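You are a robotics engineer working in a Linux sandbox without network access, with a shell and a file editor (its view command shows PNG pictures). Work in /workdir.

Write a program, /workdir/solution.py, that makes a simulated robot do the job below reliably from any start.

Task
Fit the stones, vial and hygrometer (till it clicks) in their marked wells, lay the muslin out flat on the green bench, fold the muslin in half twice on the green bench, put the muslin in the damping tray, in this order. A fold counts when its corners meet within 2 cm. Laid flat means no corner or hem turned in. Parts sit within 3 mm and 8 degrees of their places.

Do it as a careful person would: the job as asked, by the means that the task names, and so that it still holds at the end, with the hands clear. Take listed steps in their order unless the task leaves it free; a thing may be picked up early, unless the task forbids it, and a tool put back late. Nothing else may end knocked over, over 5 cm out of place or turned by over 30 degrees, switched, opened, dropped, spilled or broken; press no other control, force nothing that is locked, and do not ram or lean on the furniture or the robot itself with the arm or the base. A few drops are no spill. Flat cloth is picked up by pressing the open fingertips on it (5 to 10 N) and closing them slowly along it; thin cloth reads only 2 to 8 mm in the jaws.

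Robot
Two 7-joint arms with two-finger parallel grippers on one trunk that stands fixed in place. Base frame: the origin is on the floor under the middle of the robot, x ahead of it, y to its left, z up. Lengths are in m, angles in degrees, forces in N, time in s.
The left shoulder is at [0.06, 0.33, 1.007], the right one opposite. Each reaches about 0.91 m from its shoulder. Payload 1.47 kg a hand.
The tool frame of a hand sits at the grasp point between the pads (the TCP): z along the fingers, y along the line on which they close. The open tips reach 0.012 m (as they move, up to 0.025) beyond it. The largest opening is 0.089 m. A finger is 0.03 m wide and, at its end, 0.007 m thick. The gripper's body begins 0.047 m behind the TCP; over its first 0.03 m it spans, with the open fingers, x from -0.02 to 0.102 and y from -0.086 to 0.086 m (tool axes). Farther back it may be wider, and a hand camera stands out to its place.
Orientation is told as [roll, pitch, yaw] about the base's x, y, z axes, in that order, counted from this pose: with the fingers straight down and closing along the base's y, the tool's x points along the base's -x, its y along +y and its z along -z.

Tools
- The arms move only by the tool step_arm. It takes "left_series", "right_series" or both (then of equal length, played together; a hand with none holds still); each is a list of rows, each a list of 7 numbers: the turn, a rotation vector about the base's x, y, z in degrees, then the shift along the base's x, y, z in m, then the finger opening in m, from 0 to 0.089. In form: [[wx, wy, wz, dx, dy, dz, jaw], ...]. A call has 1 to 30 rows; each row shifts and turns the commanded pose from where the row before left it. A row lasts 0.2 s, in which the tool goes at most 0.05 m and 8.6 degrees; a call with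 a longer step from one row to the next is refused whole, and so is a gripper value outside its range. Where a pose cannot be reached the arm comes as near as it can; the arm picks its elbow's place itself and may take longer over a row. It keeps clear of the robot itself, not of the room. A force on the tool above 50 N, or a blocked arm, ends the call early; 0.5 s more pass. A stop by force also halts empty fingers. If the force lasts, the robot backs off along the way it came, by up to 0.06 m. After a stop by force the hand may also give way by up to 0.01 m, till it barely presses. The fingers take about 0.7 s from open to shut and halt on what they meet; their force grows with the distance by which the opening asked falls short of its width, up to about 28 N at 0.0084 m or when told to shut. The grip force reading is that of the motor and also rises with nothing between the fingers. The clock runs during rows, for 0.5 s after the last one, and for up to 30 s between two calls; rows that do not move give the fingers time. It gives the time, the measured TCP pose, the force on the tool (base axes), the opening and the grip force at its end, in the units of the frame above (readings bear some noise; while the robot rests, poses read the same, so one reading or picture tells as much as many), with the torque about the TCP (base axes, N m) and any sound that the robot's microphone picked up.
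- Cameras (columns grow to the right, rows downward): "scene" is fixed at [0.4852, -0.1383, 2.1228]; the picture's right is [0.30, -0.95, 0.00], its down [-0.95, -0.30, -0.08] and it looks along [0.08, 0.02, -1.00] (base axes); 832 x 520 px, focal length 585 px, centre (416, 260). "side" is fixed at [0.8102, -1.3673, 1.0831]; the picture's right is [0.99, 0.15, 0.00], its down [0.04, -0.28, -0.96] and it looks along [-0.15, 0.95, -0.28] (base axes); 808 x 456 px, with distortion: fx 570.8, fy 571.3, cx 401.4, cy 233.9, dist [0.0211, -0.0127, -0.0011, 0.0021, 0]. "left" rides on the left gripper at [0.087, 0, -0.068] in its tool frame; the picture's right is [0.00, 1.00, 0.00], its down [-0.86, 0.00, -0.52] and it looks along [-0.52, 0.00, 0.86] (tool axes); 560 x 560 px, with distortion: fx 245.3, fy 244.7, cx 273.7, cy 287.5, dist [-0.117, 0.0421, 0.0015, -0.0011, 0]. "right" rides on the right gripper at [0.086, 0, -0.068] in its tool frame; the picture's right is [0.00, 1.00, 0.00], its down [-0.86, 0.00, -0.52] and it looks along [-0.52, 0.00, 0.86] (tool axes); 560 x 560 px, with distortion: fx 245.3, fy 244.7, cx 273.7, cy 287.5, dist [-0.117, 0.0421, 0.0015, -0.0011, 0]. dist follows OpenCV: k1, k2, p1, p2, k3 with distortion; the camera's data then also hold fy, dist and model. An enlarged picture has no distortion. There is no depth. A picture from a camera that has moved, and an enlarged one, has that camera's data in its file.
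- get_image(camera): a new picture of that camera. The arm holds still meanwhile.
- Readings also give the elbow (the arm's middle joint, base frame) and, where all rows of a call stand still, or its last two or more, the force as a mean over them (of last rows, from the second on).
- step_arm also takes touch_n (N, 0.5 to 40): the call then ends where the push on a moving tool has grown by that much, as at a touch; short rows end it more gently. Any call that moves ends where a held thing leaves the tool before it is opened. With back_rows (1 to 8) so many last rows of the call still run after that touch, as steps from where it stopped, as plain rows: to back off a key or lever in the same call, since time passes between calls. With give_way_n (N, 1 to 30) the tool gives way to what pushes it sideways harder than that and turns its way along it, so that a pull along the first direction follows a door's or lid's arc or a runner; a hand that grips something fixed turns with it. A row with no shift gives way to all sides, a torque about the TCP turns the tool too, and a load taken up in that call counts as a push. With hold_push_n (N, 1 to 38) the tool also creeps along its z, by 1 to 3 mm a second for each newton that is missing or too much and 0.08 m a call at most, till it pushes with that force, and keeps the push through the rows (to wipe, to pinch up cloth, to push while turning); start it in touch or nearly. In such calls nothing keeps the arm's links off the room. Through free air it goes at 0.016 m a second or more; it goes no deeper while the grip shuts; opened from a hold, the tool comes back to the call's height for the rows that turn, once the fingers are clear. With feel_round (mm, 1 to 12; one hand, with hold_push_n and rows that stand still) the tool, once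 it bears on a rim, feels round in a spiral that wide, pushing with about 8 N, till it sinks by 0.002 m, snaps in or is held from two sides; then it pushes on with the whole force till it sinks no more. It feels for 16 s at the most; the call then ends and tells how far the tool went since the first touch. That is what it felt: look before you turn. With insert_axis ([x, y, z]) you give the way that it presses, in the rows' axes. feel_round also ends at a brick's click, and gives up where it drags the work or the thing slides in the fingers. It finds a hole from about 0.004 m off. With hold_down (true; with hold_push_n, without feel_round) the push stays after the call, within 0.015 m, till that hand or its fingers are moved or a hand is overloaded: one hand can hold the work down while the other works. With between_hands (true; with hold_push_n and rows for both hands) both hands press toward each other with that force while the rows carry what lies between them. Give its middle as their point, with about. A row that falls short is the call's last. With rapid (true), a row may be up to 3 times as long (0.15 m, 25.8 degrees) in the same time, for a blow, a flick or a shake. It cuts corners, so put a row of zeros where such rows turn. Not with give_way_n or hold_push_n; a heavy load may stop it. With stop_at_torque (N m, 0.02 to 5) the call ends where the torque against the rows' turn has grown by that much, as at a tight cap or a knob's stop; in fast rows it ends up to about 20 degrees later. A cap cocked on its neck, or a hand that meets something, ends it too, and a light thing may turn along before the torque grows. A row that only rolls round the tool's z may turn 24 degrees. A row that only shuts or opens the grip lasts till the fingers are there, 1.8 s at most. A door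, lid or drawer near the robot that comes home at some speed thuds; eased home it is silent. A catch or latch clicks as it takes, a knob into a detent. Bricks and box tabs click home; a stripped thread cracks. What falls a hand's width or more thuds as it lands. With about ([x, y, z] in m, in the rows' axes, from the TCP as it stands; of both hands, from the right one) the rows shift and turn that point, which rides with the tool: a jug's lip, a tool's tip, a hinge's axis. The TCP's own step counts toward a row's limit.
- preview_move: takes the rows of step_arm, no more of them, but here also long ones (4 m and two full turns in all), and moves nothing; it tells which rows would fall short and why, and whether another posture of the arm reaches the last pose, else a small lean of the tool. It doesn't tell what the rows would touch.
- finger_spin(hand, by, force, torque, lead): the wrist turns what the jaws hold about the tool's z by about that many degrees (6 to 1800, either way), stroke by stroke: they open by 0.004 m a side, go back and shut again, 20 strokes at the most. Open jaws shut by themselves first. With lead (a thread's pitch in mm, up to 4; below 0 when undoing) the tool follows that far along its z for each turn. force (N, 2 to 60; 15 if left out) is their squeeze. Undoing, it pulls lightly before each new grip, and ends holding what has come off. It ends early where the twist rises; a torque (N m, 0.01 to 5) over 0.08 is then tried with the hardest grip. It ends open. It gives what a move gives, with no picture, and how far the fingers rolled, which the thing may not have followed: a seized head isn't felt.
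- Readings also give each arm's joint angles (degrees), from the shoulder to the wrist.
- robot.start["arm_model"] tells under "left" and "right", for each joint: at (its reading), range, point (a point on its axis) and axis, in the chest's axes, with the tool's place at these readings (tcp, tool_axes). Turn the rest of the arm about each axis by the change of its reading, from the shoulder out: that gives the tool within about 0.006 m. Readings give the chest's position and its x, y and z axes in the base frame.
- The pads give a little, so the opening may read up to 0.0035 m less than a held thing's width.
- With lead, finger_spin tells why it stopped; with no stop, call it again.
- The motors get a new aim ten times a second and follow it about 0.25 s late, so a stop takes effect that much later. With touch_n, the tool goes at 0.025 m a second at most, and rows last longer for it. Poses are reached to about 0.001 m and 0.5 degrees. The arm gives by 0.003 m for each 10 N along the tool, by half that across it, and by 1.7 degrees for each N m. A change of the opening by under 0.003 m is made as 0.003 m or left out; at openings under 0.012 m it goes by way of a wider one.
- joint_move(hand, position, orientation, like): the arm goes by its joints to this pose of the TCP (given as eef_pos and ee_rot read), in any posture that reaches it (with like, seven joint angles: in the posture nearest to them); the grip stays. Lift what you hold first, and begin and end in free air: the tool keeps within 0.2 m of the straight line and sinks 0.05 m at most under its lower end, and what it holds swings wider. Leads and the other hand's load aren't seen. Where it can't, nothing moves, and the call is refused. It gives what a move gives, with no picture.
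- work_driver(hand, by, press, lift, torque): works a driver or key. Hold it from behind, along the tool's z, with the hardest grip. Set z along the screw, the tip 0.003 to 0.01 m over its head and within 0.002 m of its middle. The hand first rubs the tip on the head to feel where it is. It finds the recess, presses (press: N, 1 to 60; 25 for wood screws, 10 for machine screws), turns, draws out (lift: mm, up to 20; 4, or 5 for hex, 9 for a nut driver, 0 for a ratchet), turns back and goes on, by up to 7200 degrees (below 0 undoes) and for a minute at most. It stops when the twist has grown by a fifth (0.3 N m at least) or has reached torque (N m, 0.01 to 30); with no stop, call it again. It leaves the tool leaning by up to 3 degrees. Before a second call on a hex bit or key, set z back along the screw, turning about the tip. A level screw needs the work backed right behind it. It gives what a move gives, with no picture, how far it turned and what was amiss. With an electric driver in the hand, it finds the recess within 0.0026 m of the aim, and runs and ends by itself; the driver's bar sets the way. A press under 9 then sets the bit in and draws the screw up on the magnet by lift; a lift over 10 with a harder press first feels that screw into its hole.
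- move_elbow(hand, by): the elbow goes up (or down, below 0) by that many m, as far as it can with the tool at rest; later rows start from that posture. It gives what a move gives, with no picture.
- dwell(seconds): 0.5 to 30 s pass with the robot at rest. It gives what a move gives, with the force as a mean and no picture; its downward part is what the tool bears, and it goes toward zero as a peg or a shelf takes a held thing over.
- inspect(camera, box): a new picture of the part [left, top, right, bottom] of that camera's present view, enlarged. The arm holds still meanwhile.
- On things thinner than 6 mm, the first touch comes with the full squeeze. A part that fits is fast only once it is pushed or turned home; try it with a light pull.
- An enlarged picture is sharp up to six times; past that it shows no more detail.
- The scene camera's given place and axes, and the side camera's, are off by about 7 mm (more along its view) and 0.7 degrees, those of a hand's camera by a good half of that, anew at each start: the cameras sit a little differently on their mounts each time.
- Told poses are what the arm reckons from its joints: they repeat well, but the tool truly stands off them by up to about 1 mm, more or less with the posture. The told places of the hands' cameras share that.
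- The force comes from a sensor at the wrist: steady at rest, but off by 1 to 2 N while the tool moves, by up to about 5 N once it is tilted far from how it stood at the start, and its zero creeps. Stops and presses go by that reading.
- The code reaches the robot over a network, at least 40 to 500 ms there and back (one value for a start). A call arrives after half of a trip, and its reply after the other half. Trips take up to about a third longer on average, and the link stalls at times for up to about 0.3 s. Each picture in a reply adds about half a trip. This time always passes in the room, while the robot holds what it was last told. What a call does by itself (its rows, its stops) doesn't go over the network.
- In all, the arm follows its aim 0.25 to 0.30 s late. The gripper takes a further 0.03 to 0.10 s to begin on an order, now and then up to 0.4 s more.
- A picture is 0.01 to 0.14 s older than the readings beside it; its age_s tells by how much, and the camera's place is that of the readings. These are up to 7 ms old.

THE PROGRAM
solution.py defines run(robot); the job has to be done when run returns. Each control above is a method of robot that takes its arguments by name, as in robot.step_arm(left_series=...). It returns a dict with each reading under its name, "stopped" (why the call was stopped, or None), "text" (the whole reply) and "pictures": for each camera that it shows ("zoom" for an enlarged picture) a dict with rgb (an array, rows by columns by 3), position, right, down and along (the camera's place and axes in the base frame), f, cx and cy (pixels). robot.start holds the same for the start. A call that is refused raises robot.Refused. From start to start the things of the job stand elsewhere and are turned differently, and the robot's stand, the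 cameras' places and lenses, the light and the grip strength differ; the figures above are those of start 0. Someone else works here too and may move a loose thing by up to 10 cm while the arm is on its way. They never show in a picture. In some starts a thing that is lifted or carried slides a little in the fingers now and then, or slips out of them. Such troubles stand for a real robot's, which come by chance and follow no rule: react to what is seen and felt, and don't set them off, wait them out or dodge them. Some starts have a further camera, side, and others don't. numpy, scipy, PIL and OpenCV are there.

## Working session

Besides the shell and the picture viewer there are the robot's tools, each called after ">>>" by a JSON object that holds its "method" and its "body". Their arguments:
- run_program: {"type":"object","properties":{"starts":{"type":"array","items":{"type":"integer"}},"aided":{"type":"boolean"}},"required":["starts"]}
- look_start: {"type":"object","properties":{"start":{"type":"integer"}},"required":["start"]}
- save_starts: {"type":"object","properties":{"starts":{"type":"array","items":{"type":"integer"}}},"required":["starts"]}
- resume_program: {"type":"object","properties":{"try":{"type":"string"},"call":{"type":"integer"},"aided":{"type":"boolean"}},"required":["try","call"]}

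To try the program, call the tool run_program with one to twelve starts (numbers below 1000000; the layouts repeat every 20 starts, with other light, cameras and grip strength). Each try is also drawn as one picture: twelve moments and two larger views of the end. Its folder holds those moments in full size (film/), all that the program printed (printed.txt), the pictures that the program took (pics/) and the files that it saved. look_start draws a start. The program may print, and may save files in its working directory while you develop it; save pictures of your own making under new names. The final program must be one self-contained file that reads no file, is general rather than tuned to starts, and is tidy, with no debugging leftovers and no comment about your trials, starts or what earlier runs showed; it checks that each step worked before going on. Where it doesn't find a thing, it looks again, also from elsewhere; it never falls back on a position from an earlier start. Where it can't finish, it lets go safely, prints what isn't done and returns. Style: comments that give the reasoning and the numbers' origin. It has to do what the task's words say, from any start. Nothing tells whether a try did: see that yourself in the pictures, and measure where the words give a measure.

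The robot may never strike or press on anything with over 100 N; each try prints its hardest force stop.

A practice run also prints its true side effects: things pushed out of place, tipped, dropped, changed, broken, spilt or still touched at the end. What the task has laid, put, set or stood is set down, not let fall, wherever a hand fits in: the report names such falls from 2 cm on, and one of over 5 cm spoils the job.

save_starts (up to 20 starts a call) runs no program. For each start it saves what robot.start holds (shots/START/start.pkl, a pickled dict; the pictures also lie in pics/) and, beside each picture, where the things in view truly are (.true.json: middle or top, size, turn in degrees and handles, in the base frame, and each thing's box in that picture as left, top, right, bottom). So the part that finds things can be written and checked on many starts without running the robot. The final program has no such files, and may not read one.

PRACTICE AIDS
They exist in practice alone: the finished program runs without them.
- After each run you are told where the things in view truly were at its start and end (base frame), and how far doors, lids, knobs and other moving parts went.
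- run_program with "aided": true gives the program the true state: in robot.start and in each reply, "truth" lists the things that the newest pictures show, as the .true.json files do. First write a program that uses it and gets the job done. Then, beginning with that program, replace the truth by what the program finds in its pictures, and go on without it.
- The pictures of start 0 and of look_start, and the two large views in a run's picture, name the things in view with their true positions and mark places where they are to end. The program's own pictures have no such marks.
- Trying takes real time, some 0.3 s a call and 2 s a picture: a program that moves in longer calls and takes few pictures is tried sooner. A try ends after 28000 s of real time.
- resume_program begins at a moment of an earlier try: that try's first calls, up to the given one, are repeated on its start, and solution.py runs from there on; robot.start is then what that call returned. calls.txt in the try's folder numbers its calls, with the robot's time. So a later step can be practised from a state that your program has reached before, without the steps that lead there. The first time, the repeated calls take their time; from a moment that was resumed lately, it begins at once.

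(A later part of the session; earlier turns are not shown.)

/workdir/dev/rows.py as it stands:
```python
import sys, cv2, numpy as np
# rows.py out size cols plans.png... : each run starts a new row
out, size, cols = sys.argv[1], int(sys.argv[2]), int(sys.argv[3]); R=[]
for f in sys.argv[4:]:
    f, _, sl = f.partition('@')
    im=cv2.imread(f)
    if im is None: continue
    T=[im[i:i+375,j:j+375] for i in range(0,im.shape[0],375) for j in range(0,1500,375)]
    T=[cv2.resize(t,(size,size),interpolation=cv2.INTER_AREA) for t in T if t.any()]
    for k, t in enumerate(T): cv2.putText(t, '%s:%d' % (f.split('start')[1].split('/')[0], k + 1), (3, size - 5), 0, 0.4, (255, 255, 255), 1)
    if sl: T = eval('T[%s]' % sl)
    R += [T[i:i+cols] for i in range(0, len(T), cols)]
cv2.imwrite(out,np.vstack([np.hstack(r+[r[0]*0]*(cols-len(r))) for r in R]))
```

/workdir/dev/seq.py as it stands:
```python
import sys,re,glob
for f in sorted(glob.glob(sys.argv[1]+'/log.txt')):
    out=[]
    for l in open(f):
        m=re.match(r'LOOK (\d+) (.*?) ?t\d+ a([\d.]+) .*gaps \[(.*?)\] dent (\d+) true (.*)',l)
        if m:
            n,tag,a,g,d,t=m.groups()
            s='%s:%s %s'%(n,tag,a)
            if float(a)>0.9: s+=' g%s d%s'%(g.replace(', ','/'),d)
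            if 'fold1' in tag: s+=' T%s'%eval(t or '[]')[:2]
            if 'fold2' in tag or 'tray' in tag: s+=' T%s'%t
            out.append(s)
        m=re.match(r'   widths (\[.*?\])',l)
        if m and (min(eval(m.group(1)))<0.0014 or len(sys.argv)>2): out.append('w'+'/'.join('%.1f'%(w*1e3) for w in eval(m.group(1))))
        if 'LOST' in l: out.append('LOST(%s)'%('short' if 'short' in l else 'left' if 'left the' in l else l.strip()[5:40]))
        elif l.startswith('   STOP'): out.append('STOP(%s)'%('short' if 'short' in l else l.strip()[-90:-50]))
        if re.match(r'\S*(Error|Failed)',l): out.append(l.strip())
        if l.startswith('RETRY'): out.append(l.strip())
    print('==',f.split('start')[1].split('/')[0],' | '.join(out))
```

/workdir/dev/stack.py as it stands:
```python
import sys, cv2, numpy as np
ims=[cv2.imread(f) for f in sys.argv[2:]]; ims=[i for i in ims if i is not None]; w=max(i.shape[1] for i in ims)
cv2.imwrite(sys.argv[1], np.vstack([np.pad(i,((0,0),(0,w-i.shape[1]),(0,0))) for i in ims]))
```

```bash
cd /workdir; python dev/seq.py 'runs/022*'
```

```text
== 300 1: 0.21 | 2:one 0.36 | 3:rough> 0.66 | 4:hem< 1.00 g5/5/12/0 d4 | 5:ironfl 1.00 g6/5/7/0 d3 | 6:fold1 0.51 T[3, 4] | 7:fold2 0.50 T[13, 15, 329, 341, 342, 354]
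== 301 1: 0.16 | 2:one 0.22 | 3: 0.21 | 4:rough> 0.39 | STOP(short) | LOST(short) | 5: 0.36 | 6:rough> 0.43 | 7:rough< 0.53 | 8:rough< 0.57 | 9:hem> 0.60 | 10:hem> 0.62 | 11:one 0.48 | 12:rough< 0.53 | 13:rough< 0.54 | 14:rough> 0.74 | 15:hem< 0.96 g6/27/8/14 d13 | 16:ironfr 0.98 g5/29/6/14 d16 | <run_path>.Failed: the muslin would not lie flat
== 302 1: 0.24 | 2:one 0.38 | 3:rough> 0.72 | 4:hem> 0.70 | 5:hem< 1.01 g5/3/25/2 d3 | 6:ironfl 1.02 g5/3/0/2 d2 | 7:fold1 0.52 T[2, 10] | 8:fold2 0.48 T[10, 10, 322, 327, 330, 335]
== 303 1: 0.16 | 2:one 0.36 | 3:rough< 0.37 | 4:rough> 0.41 | 5:rough> 0.45 | 6:rough< 0.57 | 7:rough< 0.67 | 8:hem> 0.90 | 9:hem< 0.94 g1/15/1/4 d15 | 10:hem> 0.84 | 11:hem< 0.82 | 12:hem< 0.83 | 13:one 0.47 | 14:rough> 0.47 | 15:rough< 0.47 | 16:rough< 0.46 | <run_path>.Failed: the muslin would not lie flat
== 304 1: 0.16 | 2:one 0.30 | 3:rough> 0.39 | 4:rough< 0.43 | 5:rough> 0.59 | 6:hem< 0.97 g12/2/4/0 d15 | 7:hem< 0.97 g4/7/0/2 d7 | 8:hem> 1.01 g2/4/0/3 d3 | 9:fold1 0.52 T[5, 7] | 10:fold2 0.50 T[14, 23, 321, 331, 344, 354]
== 305 1: 0.20 | 2:one 0.24 | 3:one 0.31 | 4:rough> 0.47 | 5: 0.47 | w0.0/2.2 | 6: 0.47 | STOP(short) | 7:rough> 0.49 | 8:one 0.35 | 9:rough> 0.50 | 10:rough< 0.51 | 11:rough< 0.99 g3/3/4/0 d5 | 12:fold1 0.51 T[4, 11] | 13:fold2 0.50 T[3, 9, 334, 337, 343, 346]
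== 306 1: 0.18 | 2:one 0.33 | 3:rough< 0.51 | 4:rough> 0.45 | STOP(short) | 5:rough> 0.73 | 6:hem< 0.88 | 7:hem> 0.91 g9/5/0/17 d8 | STOP(short) | 8:hem> 0.94 g3/7/0/13 d3 | 9:ironnl 0.92 g2/7/0/13 d2 | 10:ironnl 0.92 g2/8/0/10 d3 | STOP(short) | 11:hem> 0.94 g6/6/0/12 d3 | 12:ironnl 0.94 g4/6/0/13 d2 | 13:ironnl 0.93 g3/6/0/12 d2 | 14:hem< 0.82 | 15:one 0.34 | 16:rough< 0.46 | <run_path>.Failed: the muslin would not lie flat
== 307 1: 0.16 | 2:one 0.35 | 3:one 0.37 | 4:rough> 0.37 | 5:rough< 0.36 | 6:rough< 0.45 | 7:rough> 0.92 g13/11/5/7 d10 | 8:hem> 0.93 g11/16/0/11 d10 | 9:ironfr 0.93 g12/8/0/11 d12 | 10:ironnr 0.96 g9/3/0/8 d6 | 11:ironnr 0.97 g7/3/0/8 d6 | 12:ironnl 0.95 g3/3/0/1 d5 | 13:hem< 0.85 | w2.0/0.9 | 14: 0.85 | 15:hem> 0.89 | 16:one 0.67 | <run_path>.Failed: the muslin would not lie flat
== 308 STOP(short) | 1: 0.18 | 2:one 0.25 | 3:one 0.32 | 4:rough< 0.29 | 5:rough> 0.37 | 6:rough< 0.65 | w0.8/2.0 | 7: 0.63 | 8:rough> 0.52 | 9:rough< 0.96 g8/8/7/1 d6 | 10:ironnr 0.97 g2/7/7/2 d5 | 11:hem> 0.98 g3/8/12/1 d3 | 12:ironfl 0.99 g2/8/12/2 d3 | 13:ironfl 1.00 g2/8/13/1 d3 | 14:ironfr 0.99 g2/5/11/1 d3 | 15:hem> 0.97 g13/5/26/10 d15 | STOP(short) | LOST(short) | 16: 0.35 | <run_path>.Failed: the muslin would not lie flat
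== 309 1: 0.20 | w0.8 | 2:one 0.21 | 3:one 0.45 | 4:rough< 0.56 | 5:hem> 0.98 g10/2/0/5 d3 | 6:ironnr 1.00 g2/5/0/3 d3 | 7:fold1 0.51 T[4, 8] | 8:fold2 0.49 T[12, 21, 304, 315, 323, 334]
== 310 1: 0.18 | 2:one 0.28 | 3:rough< 0.28 | 4:rough> 0.66 | 5:hem< 0.99 g13/1/13/0 d7 | 6:ironfl 1.00 g12/1/3/0 d3 | 7:ironnr 1.00 g12/2/3/0 d4 | 8:ironnr 1.00 g12/2/3/0 d3 | 9:hem< 1.00 g15/1/4/0 d3 | 10:ironnr 1.01 g14/1/4/0 d3 | 11:ironnr 1.01 g11/1/4/0 d3 | 12:hem< 0.99 g14/4/11/0 d8 | 13:ironnr 1.01 g7/2/5/0 d3 | 14:fold1 0.52 T[4, 6] | 15:fold2 0.49 T[4, 4, 319, 320, 322, 323]
== 311 1: 0.22 | 2:one 0.35 | 3:rough> 0.59 | 4:rough< 0.62 | 5:hem> 0.94 g7/15/26/30 d10 | 6:ironnl 0.96 g4/13/19/18 d9 | 7:ironfl 0.95 g6/13/23/15 d9 | 8:ironfl 0.95 g7/14/20/14 d8 | 9:ironnl 0.98 g3/13/19/6 d7 | 10:ironfr 0.97 g3/1/25/4 d11 | 11:flip> 0.83 | 12:hem> 0.82 | STOP(ow 1 (left hand): the held thing left th) | w0.0/2.9 | 13: 0.80 | 14:hem< 0.88 | STOP(w 1 (right hand): the held thing left th) | w2.0/0.0 | 15: 0.87 | 16:hem> 0.92 g18/4/5/14 d19 | <run_path>.Failed: the muslin would not lie flat
```

```bash
cd /workdir; python dev/rows.py v/a.png 240 8 runs/022_start301/plans.png runs/022_start303/plans.png runs/022_start306/plans.png; python dev/rows.py v/b.png 240 8 runs/022_start307/plans.png runs/022_start308/plans.png runs/022_start311/plans.png
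```

```text
(no output)
```

View /workdir/v/a.png

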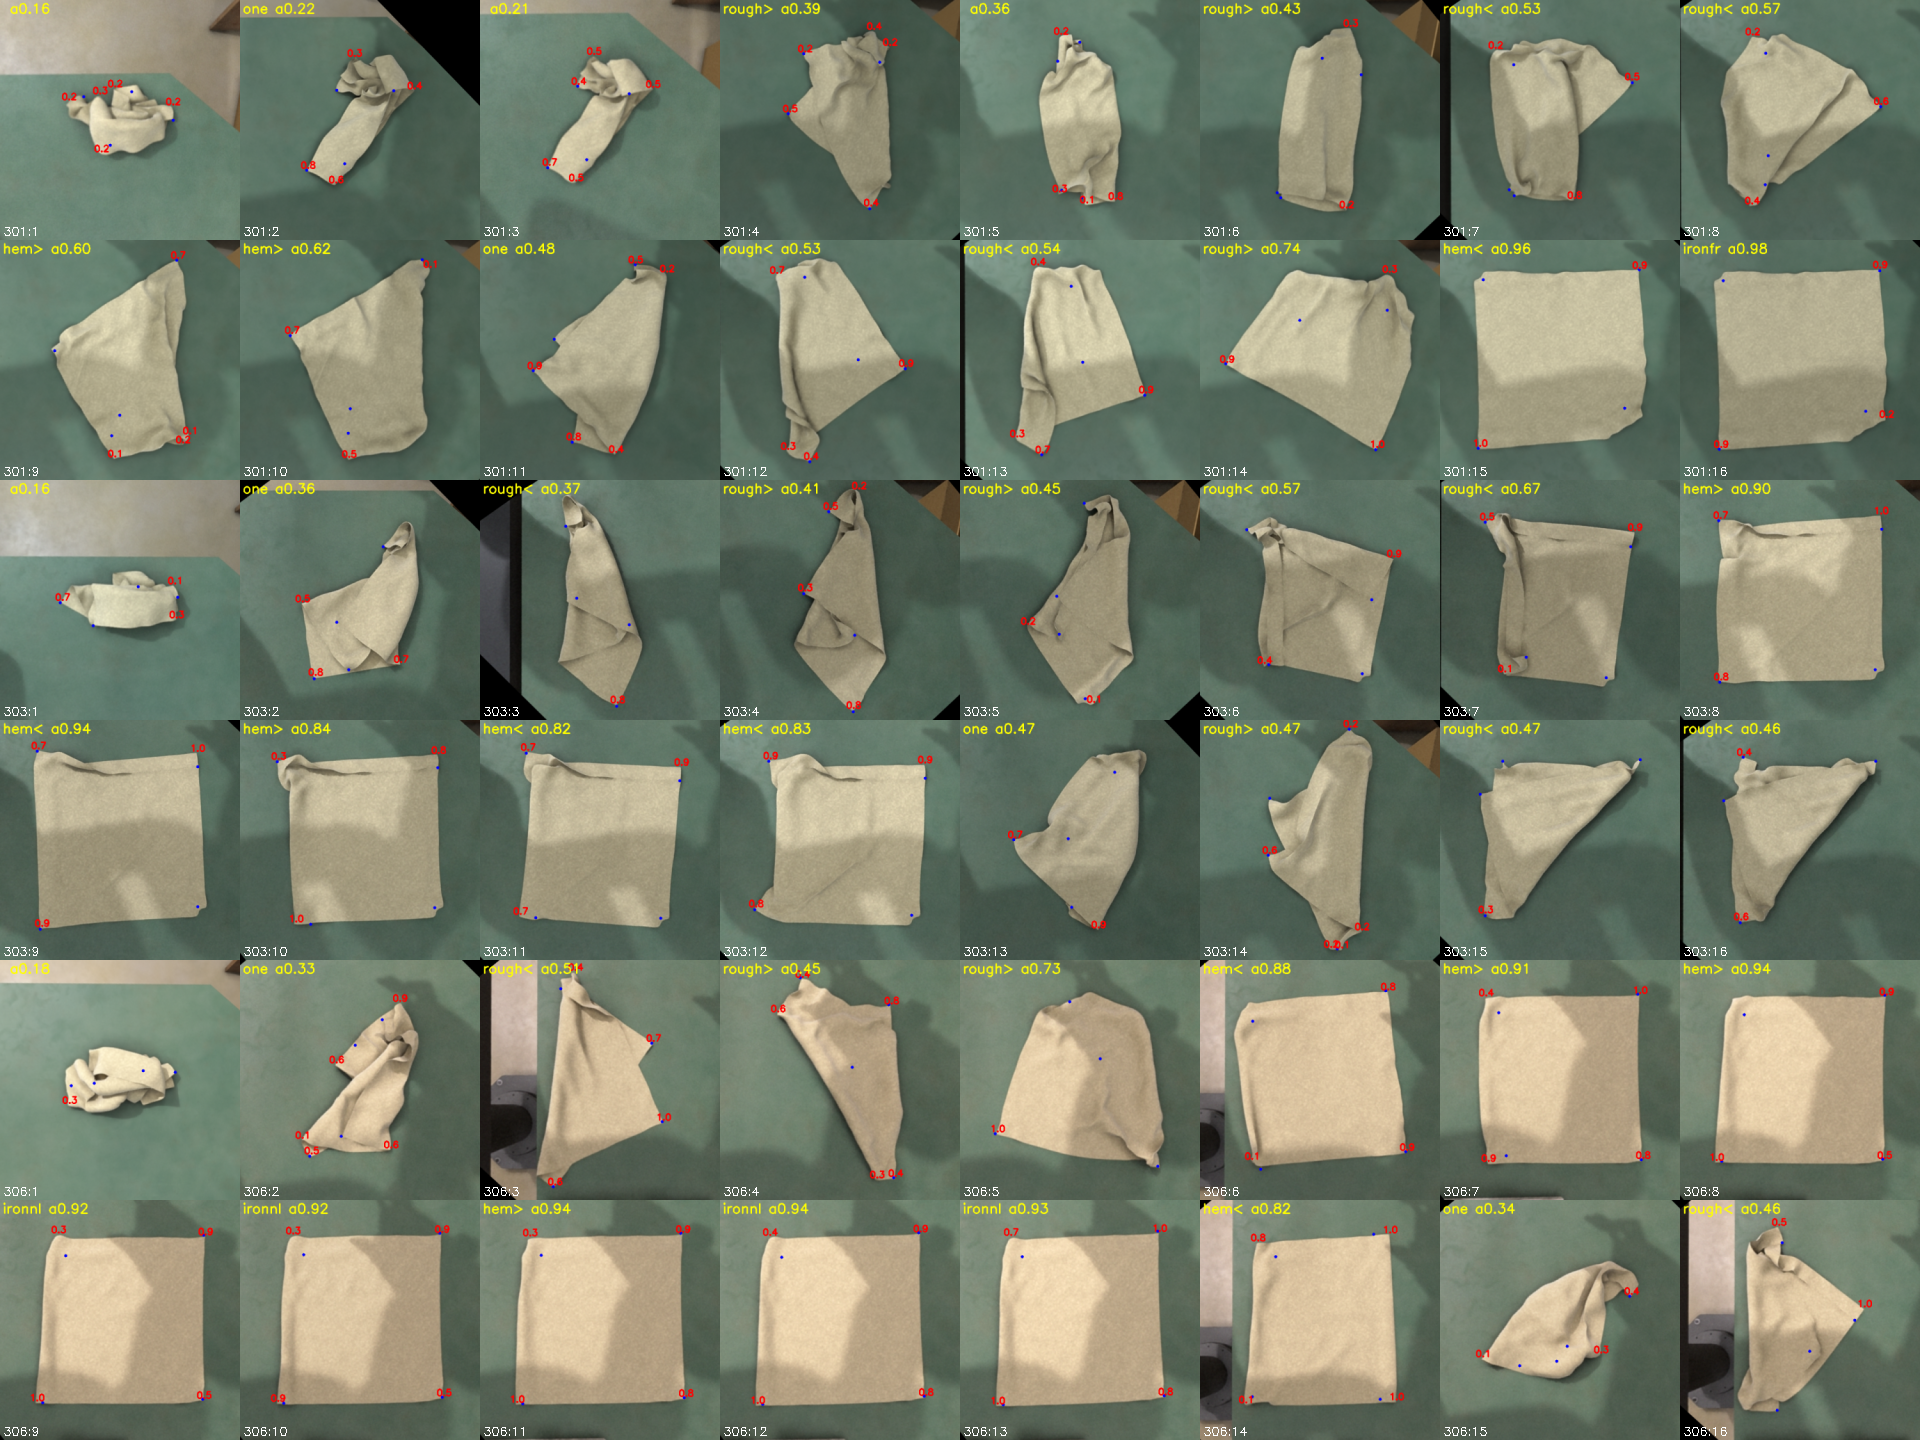

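View /workdir/v/b.png

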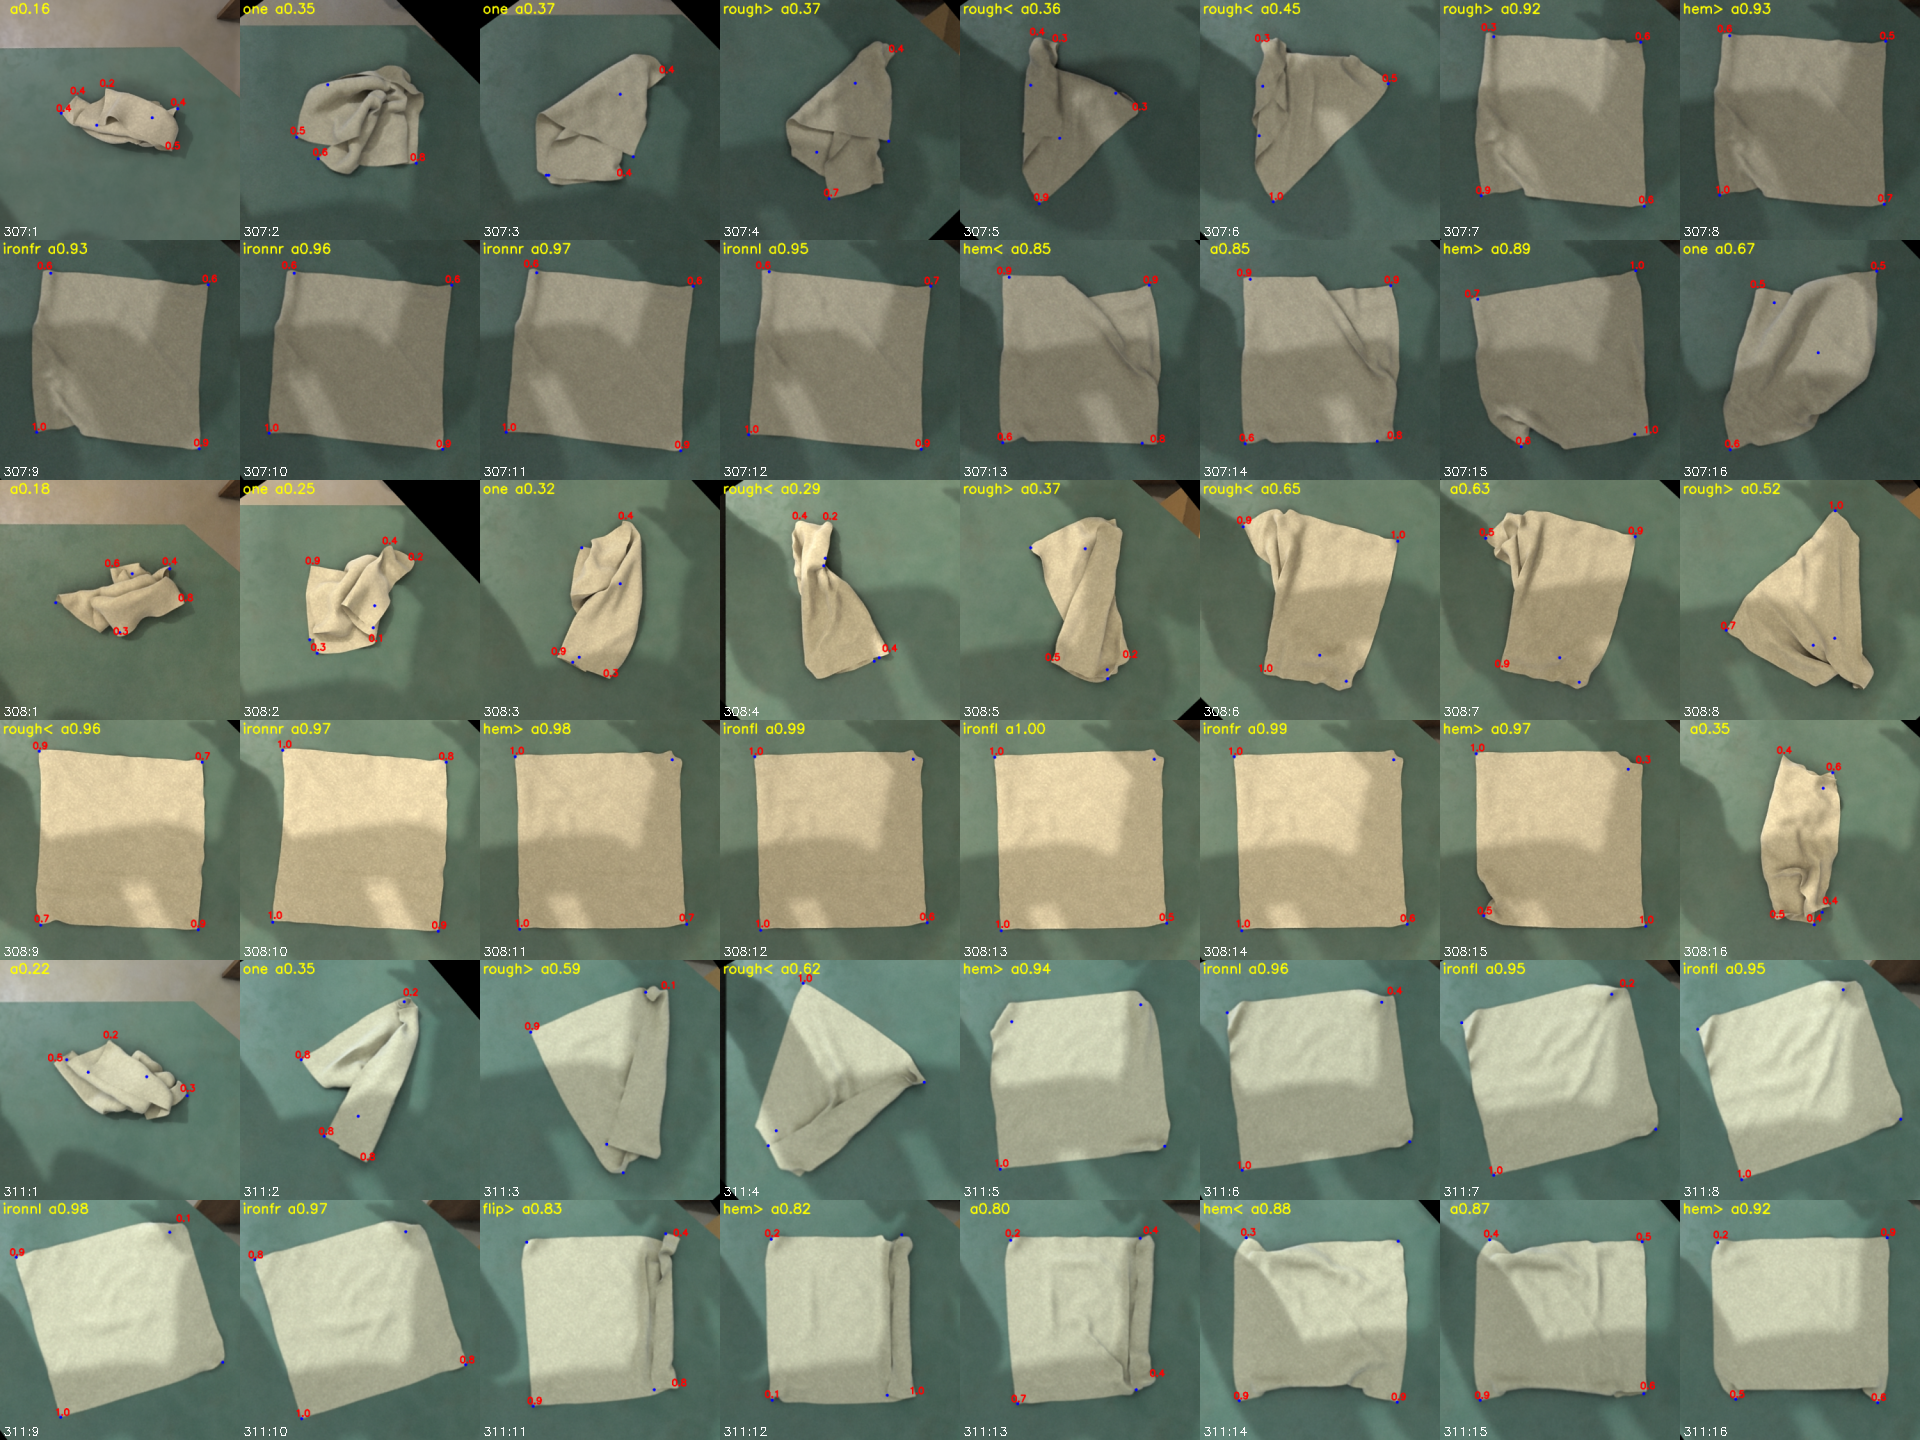

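```bash
cd /workdir; ls -lt dev | head -70; ls runs | sed 's/_start.*//' | uniq -c | tr '\n' ' '
```

```text
total 228
-rw-r--r-- 1 agent agent  1892 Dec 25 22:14 t17.py
-rw-r--r-- 1 agent agent   671 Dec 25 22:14 y4.py
-rw-r--r-- 1 agent agent  1200 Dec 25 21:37 crop.py
-rw-r--r-- 1 agent agent   637 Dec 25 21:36 t16.py
-rw-r--r-- 1 agent agent   807 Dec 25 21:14 y3.py
-rw-r--r-- 1 agent agent  1136 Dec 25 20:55 source.py
-rw-r--r-- 1 agent agent  2294 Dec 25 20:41 y2.py
-rwxr-xr-x 1 agent agent   360 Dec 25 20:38 last.sh
-rw-r--r-- 1 agent agent  2962 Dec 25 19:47 y1.py
-rw-r--r-- 1 agent agent  1336 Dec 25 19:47 y_common.py
-rw-r--r-- 1 agent agent   377 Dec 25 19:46 callno.py
-rw-r--r-- 1 agent agent  1202 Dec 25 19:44 pairs.py
-rw-r--r-- 1 agent agent  1105 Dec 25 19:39 seq.py
-rw-r--r-- 1 agent agent  3146 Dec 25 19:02 mock.py
-rw-r--r-- 1 agent agent   837 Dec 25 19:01 run2.py
-rw-r--r-- 1 agent agent   974 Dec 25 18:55 parts.py
-rw-r--r-- 1 agent agent  1222 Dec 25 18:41 pinches.py
-rw-r--r-- 1 agent agent   671 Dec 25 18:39 corn.py
-rw-r--r-- 1 agent agent   752 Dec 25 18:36 rows.py
-rw-r--r-- 1 agent agent  2114 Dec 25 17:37 report.py
-rw-r--r-- 1 agent agent  1080 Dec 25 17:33 t15.py
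-rw-r--r-- 1 agent agent   827 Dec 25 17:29 t14.py
-rw-r--r-- 1 agent agent  2722 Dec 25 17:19 x7.py
-rw-r--r-- 1 agent agent  2354 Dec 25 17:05 x6.py
-rw-r--r-- 1 agent agent   546 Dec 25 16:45 x5.py
-rw-r--r-- 1 agent agent 14710 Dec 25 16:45 x_cloth.py
-rw-r--r-- 1 agent agent  2458 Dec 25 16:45 x_common.py
-rw-r--r-- 1 agent agent   900 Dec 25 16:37 x4.py
-rw-r--r-- 1 agent agent   235 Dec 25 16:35 stack.py
-rw-r--r-- 1 agent agent   476 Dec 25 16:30 x3.py
-rw-r--r-- 1 agent agent  2532 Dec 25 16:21 x2.py
-rw-r--r-- 1 agent agent  1660 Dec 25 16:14 x1.py
-rw-r--r-- 1 agent agent   243 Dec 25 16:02 run.py
-rw-r--r-- 1 agent agent   912 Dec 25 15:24 t11.py
-rw-r--r-- 1 agent agent   532 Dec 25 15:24 t9.py
-rw-r--r-- 1 agent agent  1135 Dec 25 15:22 t13.py
-rw-r--r-- 1 agent agent  1183 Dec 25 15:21 t12.py
-rw-r--r-- 1 agent agent   694 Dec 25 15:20 t10.py
-rw-r--r-- 1 agent agent  1566 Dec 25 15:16 t8.py
-rw-r--r-- 1 agent agent  1975 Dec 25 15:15 t7.py
-rw-r--r-- 1 agent agent  2231 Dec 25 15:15 t6.py
-rw-r--r-- 1 agent agent  1754 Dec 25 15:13 t5.py
-rw-r--r-- 1 agent agent   810 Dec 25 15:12 t4.py
-rw-r--r-- 1 agent agent 11376 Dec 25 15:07 cloth1.py
-rw-r--r-- 1 agent agent   610 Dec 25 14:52 t3.py
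-rw-r--r-- 1 agent agent   187 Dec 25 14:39 log.py
-rw-r--r-- 1 agent agent   996 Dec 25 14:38 t2.py
-rw-r--r-- 1 agent agent   814 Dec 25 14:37 t1.py
-rw-r--r-- 1 agent agent  2651 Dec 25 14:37 cam.py
-rw-r--r-- 1 agent agent  6570 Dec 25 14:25 base.py
-rw-r--r-- 1 agent agent   596 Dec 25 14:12 mont.py
      1 002       1 003       1 004       6 005       8 006       1 007       1 008       4 009       8 010       6 011       5 012       1 013       1 014       1 015       1 016       8 017       1 018       1 019      12 020      12 021      12 022       1 023       1 024       1 025       1 026       1 027       1 028       1 029       1 030       1 031       1 032       1 033       1 034       1 035 
```

```bash
cd /workdir; for f in dev/x[0-9]*.py dev/y[12].py; do echo "=== $f"; head -c 1500 $f; done | head -c 20000
```

```text
=== dev/x1.py

def run(robot):
    import traceback
    try:
        place = quick_setup(robot); arms = place.arms
        h = 'right'
        C = np.array(truth_of(place)['own_corners'])[:, :2]; print(C)
        a, b = C[1], C[2]                      # far edge, from the right corner
        along = unit(b - a); into = left_of(along)
        for k, (s, inset, jaw) in enumerate([(0.016, 0.012, 0.03), (0.07, 0.02, 0.04), (0.13, 0.03, 0.05), (0.19, 0.045, 0.06)]):
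            hem = a + s * along
            xy = hem + (inset - jaw / 2) * into
            yaw = arms.wrist_yaw(h, xy, heading(into) + 90, near=90)
            q = leaned(h, Pose([*xy, 0.77], yaw, jaw=jaw), way=along)
            arms.go({h: [q.but(z=0.85), q]})
            arms.touch_down(h, 0.745)
            arms.play({h: [arms.cmd[h]] * 3}, hold_push_n=7)
            shot(place, h, 'inset %d jaw %d' % (inset * 1e3, jaw * 1e3))
            for js in (np.linspace(jaw, 0.014, 6)[1:], [0, 0]):
                arms.play({h: [arms.cmd[h].but(jaw=j) for j in js]}, hold_push_n=7)
                shot(place, h, 'w %.1f' % (arms.width(h) * 1e3))
            down = arms.pose(h)
            arms.go({h: down.but(z=down.z + 0.03)})
            shot(place, h, 'up w %.1f' % (arms.width(h) * 1e3))
            arms.go({h: down.but(z=down.z + 0.002)})
            arms.go({h: arms.cmd[h].but(jaw=0.03)}, rest=2)
            shot(place, h, 'open')
            arms.go({h: arms.cmd[h].but(z=0.79)})
            shot(place, h, 'clear', point=at_height(=== dev/x2.py

def test(place, h, hem, into, inset, gap=0.012, tilt=0, push=7, near=90, rows=7):
    arms = place.arms
    jaw = inset + gap
    yaw = arms.wrist_yaw(h, hem, heading(into) + 90, near=near)
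    q = Pose([*hem, 0.81], yaw, tilt * into, jaw=0.07)
    arms.go({h: [q.but(z=0.85), q]})
    hem = hem_at(place, h, hem, into)
    tip = np.array([0, 0, 0.024])
    arms.go({h: q.but(z=0.765, jaw=jaw)})
    arms.settle(h, hem + (inset - jaw / 2) * into, tip)
    arms.touch_down(h, 0.745)
    arms.play({h: [arms.cmd[h]] * 3}, hold_push_n=push)
    shot(place, h, 'in %d gap %d tilt %d F%d' % (inset * 1e3, gap * 1e3, tilt, push))
    for js in (np.linspace(jaw, 0.014, rows)[1:], [0, 0]):
        c = arms.cmd[h]
        arms.play({h: [c.but(jaw=j, xy=c.xy + (c.jaw - j) / 2 * into) for j in js]}, hold_push_n=push)
        shot(place, h, 'w %.1f' % (arms.width(h) * 1e3))
    down = arms.pose(h)
    arms.go({h: down.but(z=down.z + 0.025)})
    shot(place, h, 'up w %.1f' % (arms.width(h) * 1e3))
    arms.go({h: down.but(z=down.z + 0.002)})
    arms.go({h: arms.cmd[h].but(jaw=0.05, xy=arms.cmd[h].xy - 0.025 * into)}, step=0.006, rest=1)
    shot(place, h, 'open')
    arms.go({h: arms.cmd[h].but(z=0.79)})
    shot(place, h, 'clear', point=at_height(hem, 0.735))
    sheet_out('sheet', 6)

def run(robot):
    import traceback
    try:
        place = quick_setup(robot); arms = place.arms; joints(arms)
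        for h, s in zip(HANDS, (1, -1)):
            arms.reply = robot.joint_move(hand=h, positi=== dev/x3.py

def run(robot):
    import traceback
    try:
        place = quick_setup(robot); c = Cloth(place); c.centre = np.array([0.45, 0.1])
        sh = c.look('start')
        c.fine(sh, (1, 0), 'Y', shots=True); sh = c.look('Y away'); sheet_out('sheet', 6)
        c.fine(sh, (-1, 0), 'D', shots=True); sh = c.look('D toward'); sheet_out('sheet', 6)
        c.fold(sh, 'D'); sh = c.look('fold D'); sheet_out('sheet', 6)
    except Exception:
        print(traceback.format_exc())
=== dev/x4.py

def run(robot):
    import traceback
    try:
        place = quick_setup(robot); c = Cloth(place); c.centre = np.array([0.45, 0.1]); arms = place.arms
        sh = c.look('start')
        for h, p in (('left', (0.305, 0.247)), ('right', (0.289, -0.057))):
            for yaw in (90, 180, 270):
                q = Pose([*(np.array(p) + 0.03 * toward(yaw)), 0.775], yaw, jaw=OPEN)
                arms.go({h: [arms.cmd[h].but(z=0.85), q.but(z=0.85), q]}, step=0.048)
                shot(place, h, 'yaw %d' % yaw, 0.04, at_height(p, 0.735))
            arms.go({h: [arms.cmd[h].but(z=0.85), c.rest(h)]}, step=0.048)
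        sheet_out('sheet', 6)
        c.drape(sh, (-1, 0), shots=True); sh = c.look('fold 1'); sheet_out('sheet', 6)
        c.drape(sh, (0, -1), hands=('right',), shots=True); sh = c.look('fold 2'); sheet_out('sheet', 6)
    except Exception:
        print(traceback.format_exc())
=== dev/x5.py

def run(robot):
    import traceback
    try:
        place = quick_setup(robot); c = Cloth(place)
        style, k = [('X', dict(pressed=True, smooth=(0.02, 0.012))), ('XL', dict(pressed=True, smooth=(0.02, 0.012))), ('D', dict(pressed=True, smooth=(0.015, 0.015))), ('Y', dict(pressed=True, smooth=(0.01, 0.015)))][layout(place) % 4]
        tag = 'start'
        for r in range(8):
            sh = c.look(tag)
            if r == 7: break
            tag = c.round(sh, style, **k)
    except Exception:
        print(traceback.format_exc())
=== dev/x6.py

def corner_shot(c, k, tag, h):
    arms = c.arms
    arms.go({h: arms.cmd[h].but(z=0.83, jaw=OPEN)})
    p = np.array(c.truth['own_corners'][k])
    v = c.eyes.zoom(h, p, 0.08); T = [t for t in c.eyes.truth or [] if t['name'] == 'muslin']
    if T: c.truth = T[0]
    p = np.array(c.truth['own_corners'][k])
    plan = Map(p[:2], 0.06, 0.0004); im = plan.draw(v, 0.733)[0]
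    cv2.circle(im, tuple(map(int, plan.cells(v.cast(p, 0.733)))), 3, (0, 0, 255), -1); im = np.ascontiguousarray(im[::-1])
    C = np.array(c.truth['own_corners'])
    cv2.putText(im, '%s z%.3f' % (tag, p[2]), (4, 16), 0, 0.6, (255, 255, 0), 1); SHOTS.append(im); sheet_out('shots', 5)
    print(tag, p, length(C[:, :2] - p[:2]).round(3), c.truth['lies_open'])

def spread(c, h, inner, way, push, jaw=0.06):
    arms = c.arms
    yaw = arms.wrist_yaw(h, inner, heading(way) + 90, near=180)
    q = Pose([*inner, 0.775], yaw, jaw=0.0)
    arms.go({h: [q.but(z=0.83), q]}); arms.touch_down(h, 0.745)
    q = arms.cmd[h]
    arms.play({h: [q] * 3 + [q.but(jaw=j, xy=q.xy + j / 2 * way) for j in np.linspace(0.012, jaw, 10)]}, hold_push_n=push)

def run(robot):
    import traceback
    try:
        place = quick_setup(robot); c = Cloth(place); arms = c.arms
        c.centre = np.array([0.58, 0.1])
        sh = c.look('start')
        C = np.array(c.truth['own_corners']); k = C[:, 2].argmax(); p = C[k, :2]
        h = 'left' if p[1] > 0.1 else 'right'
        arms.go({other(h): c.rest(other(h))})
        a, b = unit(C[(k + === dev/x7.py

def corner_shot(c, k, tag, h):
    arms = c.arms
    arms.go({h: arms.cmd[h].but(z=0.83, jaw=OPEN)})
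    p = np.array(c.truth['own_corners'][k])
    v = c.eyes.zoom(h, p, 0.08); T = [t for t in c.eyes.truth or [] if t['name'] == 'muslin']
    if T: c.truth = T[0]
    p = np.array(c.truth['own_corners'][k])
    plan = Map(p[:2], 0.06, 0.0004); im = plan.draw(v, 0.733)[0]
    cv2.circle(im, tuple(map(int, plan.cells(v.cast(p, 0.733)))), 3, (0, 0, 255), -1); im = np.ascontiguousarray(im[::-1])
    C = np.array(c.truth['own_corners'])
    cv2.putText(im, '%s z%.3f' % (tag, p[2]), (4, 16), 0, 0.6, (255, 255, 0), 1); SHOTS.append(im); sheet_out('shots', 5)
    print(tag, p, length(C[:, :2] - p[:2]).round(3), c.truth['lies_open'])

def spread(c, h, inner, way, push, jaw=0.06):
    arms = c.arms
    yaw = arms.wrist_yaw(h, inner, heading(way) + 90, near=180)
    q = Pose([*inner, 0.775], yaw, jaw=0.0)
    arms.go({h: [q.but(z=0.83), q]}); arms.touch_down(h, 0.745)
    q = arms.cmd[h]
    arms.play({h: [q] * 3 + [q.but(jaw=j, xy=q.xy + j / 2 * way) for j in np.linspace(0.012, jaw, 10)]}, hold_push_n=push)


def rub(c, h, p, way, push, far=0.03):
    arms = c.arms
    yaw = arms.wrist_yaw(h, p, heading(way) + 90, near=180)
    q = Pose([*p, 0.775], yaw, jaw=0.0)
    arms.go({h: [q.but(z=0.83), q]}); arms.touch_down(h, 0.745, force=2)
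    q = arms.cmd[h]
    arms.play({h: [q] * 2 + [q.but(xy=q.xy + j * way) for j in np.linspace(0.002, far, 10)]}, hold_push_n=push)

def lift_drag(c, h, === dev/y1.py

ROUNDS = 5
def shake_test(place, handler):
    arms = place.arms; F = Flattener(handler); sheet = handler.look()
    order = np.argsort(sheet.frame[:, 0])
    pinches = hem_pinches(sheet, *sorted(sheet.frame[order[2:]], key=lambda p: -p[1]))
    print(handler.arrange(pinches))
    carry, state = handler.carry, {'n': 0}
    def hooked(pinches, stations, **o):
        state['n'] += 1
        if state['n'] == 2:
            base = {h: arms.cmd[h] for h in HANDS}
            at = lambda dx, dz: {h: base[h].but(p=base[h].p + [dx - 0.04, 0, dz]) for h in HANDS}
            def shake(tag, steps):
                t = arms.reply['time']
                print(tag, arms.play({h: [at(*s)[h] for s in steps] for h in HANDS}, rapid=True), arms.reply['time'] - t, len(steps) * 0.2)
                arms.go(at(0, 0), rest=5); corners(place, tag); snap(place, 'left', tag)
            arms.go(at(0, 0), rest=3); corners(place, 'hang'); snap(place, 'left', 'hang')
            shake('vert', [(0, 0.1), (0, -0.03)] * 6 + [(0, 0)])
            shake('hor1', [(0.07, 0.02), (-0.07, 0.02)] * 6 + [(0, 0)])
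            shake('hor2', [(0.14, 0.02), (0, 0.02), (-0.1, 0.02), (0.02, 0.02)] * 4 + [(0, 0)])
        return carry(pinches, stations, **o)
    handler.carry = hooked
    F.lay(pinches, sheet, True); handler.carry = carry
    handler.look()

def fold_test(place, handler):
    arms = place.arms; folder = Folder(handler); sheet = handler.look(); corners(place, 'strip')
    middles = (sheet.frame + np.rol=== dev/y2.py

ROUNDS = 5
def flip_test(place, handler):
    arms = place.arms; F = Flattener(handler); sheet = handler.look()
    order = np.argsort(sheet.frame[:, 0])
    pinches = hem_pinches(sheet, *sorted(sheet.frame[order[2:]], key=lambda p: -p[1]))
    print(handler.arrange(pinches))
    F.lay(pinches, sheet, True, True); snap(place, 'left', 'released')
    sheet = handler.look(); corners(place, 'flipped')
    order = np.argsort(sheet.frame[:, 0]); a, b = sheet.frame[order[2:]]
    inward = left_of(unit(b - a)) * np.sign(cross(b - a, sheet.centre - a))
    F.wipe(sheet, (a + b) / 2 + 0.055 * inward, inward); note('wipe far')
    sheet = handler.look(); corners(place, 'wiped')
    for _ in range(4):
        if sheet.gaps.max() < 0.007: break
        F.iron(sheet, np.argmax(sheet.gaps)); sheet = handler.look(); corners(place, 'ironed')

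def fold_test(place, handler):
    arms = place.arms; folder = Folder(handler); sheet = handler.look(); corners(place, 'strip')
    middles = (sheet.frame + np.roll(sheet.frame, -1, 0)) / 2
    k = np.argmin(middles[:, 0]); line = middles[k - 2] - middles[k]
    hanging = length(middles[k - 1] - middles[k - 3]) / 2
    pinch = Pinch('left', middles[k] + 0.045 * unit(line), left_of(unit(line)), 0.045, draw=False)
    print(handler.arrange([pinch]), handler.pinch([pinch], sheet, 1, half=0.12)); corners(place, 'pinch'); snap(place, 'left', 'pinch')
    carry, state = handler.carry, {'n': 0}
    def hooked(pinches, stations, **o):
        state['n'] += 1
 
```

```bash
cd /workdir; sed -n '/^def lift_drag/,$p' dev/x7.py; sed -n '/^def run/,$p' dev/x6.py; ls runs/018* runs/019*; cat runs/018*/log.txt runs/019*/log.txt | tail -60
```

```text
def lift_drag(c, h, p, inward):
    arms = c.arms
    G = {h: Grip(p, inward, 0.04, 0.04)}
    if not c.pinch(G): print('miss')
    q = arms.cmd[h]
    arms.go({h: [q.but(z=0.81, xy=q.xy - 0.035 * inward), q.but(z=0.79, xy=q.xy - 0.03 * inward), q.but(z=0.76, xy=q.xy + 0.02 * inward)]}, step=0.012)
    c.release(G, {h: inward}, pressed=True)

def run(robot):
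    import traceback
    try:
        place = quick_setup(robot); c = Cloth(place); arms = c.arms
        c.centre = np.array([0.5, 0.1])
        sh = c.look('start')
        C = np.array(c.truth['own_corners']); k = 3; p = C[k, :2]; h = 'left'
        a, b = unit(C[(k + 1) % 4, :2] - p), unit(C[k - 1, :2] - p); d = unit(a + b)
        arms.go({h: Pose([*p, 0.86], 180, jaw=OPEN)})
        corner_shot(c, k, 'start', h)
        P = lambda: np.array(c.truth['own_corners'][k][:2])
        rub(c, h, P() - 0.002 * d, d, 3); corner_shot(c, k, 'rub 3', h)
        spread(c, h, P() + 0.06 * d, -d, 8, jaw=0.045); corner_shot(c, k, 'spread', h)
        lift_drag(c, h, P() - 0.008 * d, d); corner_shot(c, k, 'lift', h)
        spread(c, h, P() + 0.05 * d, -d, 8); corner_shot(c, k, 'spread', h)
        sh = c.look('ironed')
    except Exception:
        print(traceback.format_exc())
def run(robot):
    import traceback
    try:
        place = quick_setup(robot); c = Cloth(place); arms = c.arms
        c.centre = np.array([0.58, 0.1])
        sh = c.look('start')
        C = np.array(c.truth['own_corners']); k = C[:, 2].argmax(); p = C[k, :2]
        h = 'left' if p[1] > 0.1 else 'right'
        arms.go({other(h): c.rest(other(h))})
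        a, b = unit(C[(k + 1) % 4, :2] - p), unit(C[k - 1, :2] - p)
        arms.go({h: Pose([*p, 0.86], 180, jaw=OPEN)})
        corner_shot(c, k, 'start', h)
        for tag, way, side, push in (('hem a', a, b, 8), ('hem b', b, a, 8), ('diag', unit(a + b), 0 * a, 8), ('diag20', unit(a + b), 0 * a, 20)):
            p = np.array(c.truth['own_corners'][k][:2])
            spread(c, h, p + 0.05 * way + 0.008 * side, -way, push)
            corner_shot(c, k, tag, h)
        sh = c.look('ironed')
        for _ in range(2):
            c.fine(sh, (-1, 0), 'Y', pressed=True, smooth=(0.01, 0.015))
            sh = c.look('Y<')
            p = np.array(c.truth['own_corners'][k][:2])
            arms.go({other(h): c.rest(other(h))}); arms.go({h: Pose([*p, 0.86], 180, jaw=OPEN)})
            corner_shot(c, k, 'Y<', h)
    except Exception:
        print(traceback.format_exc())
runs/018_start7:
calls.txt
film
film.png
joints.txt
log.txt
look1.pkl
look2.pkl
look3.pkl
look4.pkl
pics
plans.png
printed.txt
shots.png
solution.py

runs/019_start7:
calls.txt
film
film.png
joints.txt
log.txt
look1.pkl
look2.pkl
pics
plans.png
printed.txt
shots.png
solution.py
fingers left [4.4 1.3 5.1] 0.2
fingers right [-4.2 -1.  -0.5] 0.18
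LOOK start t 114.3 [[0.408, -0.067, 0.733], [0.735, -0.075, 0.731], [0.739, 0.272, 0.731], [0.416, 0.26, 0.737]] 0.95 0.745
start [0.416 0.26  0.737] [0.327 0.463 0.323 0.   ] 0.95
hem a [0.417 0.28  0.733] [0.346 0.475 0.323 0.   ] 0.96
hem b [0.412 0.277 0.733] [0.343 0.476 0.329 0.   ] 0.97
diag [0.403 0.284 0.734] [0.346 0.48  0.333 0.   ] 0.98
diag20 [0.387 0.302 0.735] [0.346 0.479 0.332 0.   ] 0.97
LOOK ironed t 162.6 [[0.389, -0.044, 0.732], [0.714, -0.048, 0.731], [0.719, 0.294, 0.731], [0.387, 0.302, 0.735]] 0.97 0.741
   refine left [-0.2  0.5] 0.76
   refine right [4.2 2.2] 0.4
   widths [0.002, 0.002]
   span 0.266 [0.002, 0.002]
LOOK Y< t 199.1 [[0.335, -0.08, 0.731], [0.665, -0.074, 0.731], [0.672, 0.272, 0.731], [0.338, 0.277, 0.731]] 0.98 0.737
Y< [0.338 0.277 0.731] [0.357 0.48  0.334 0.   ] 0.98
   refine left [2.5 1.2] 0.73
   refine right [3.9 2.4] 0.71
   widths [0.002, 0.002]
   span 0.267 [0.002, 0.002]
LOOK Y< t 240.9 [[0.333, -0.08, 0.731], [0.665, -0.071, 0.731], [0.666, 0.275, 0.731], [0.343, 0.264, 0.731]] 1.0 0.741
Y< [0.343 0.264 0.731] [0.344 0.465 0.323 0.   ] 1.0
fingers left [4.7 1.1 5.1] 0.2
fingers right [-4.2 -0.8 -0.4] 0.19
LOOK start t 254.5 [[0.333, -0.08, 0.731], [0.665, -0.071, 0.731], [0.666, 0.275, 0.731], [0.343, 0.264, 0.731]] 1.0 0.741
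start [0.343 0.264 0.731] [0.344 0.465 0.323 0.   ] 1.0
rub 3 [0.351 0.258 0.731] [0.338 0.455 0.315 0.   ] 1.0
spread [0.332 0.271 0.731] [0.345 0.47  0.326 0.   ] 0.98
   refine left none
   widths [0.002]
lift [0.344 0.265 0.731] [0.292 0.381 0.271 0.   ] 0.88
spread [0.302 0.305 0.731] [0.317 0.428 0.299 0.   ] 0.93
LOOK ironed t 305.5 [[0.268, -0.01, 0.731], [0.6, -0.002, 0.731], [0.599, 0.341, 0.731], [0.302, 0.305, 0.731]] 0.93 0.75
```

```bash
cd /workdir; python dev/stack.py v/m.png runs/018*/shots.png runs/019*/shots.png 2>&1 || cat dev/stack.py
```

```text
(no output)
```

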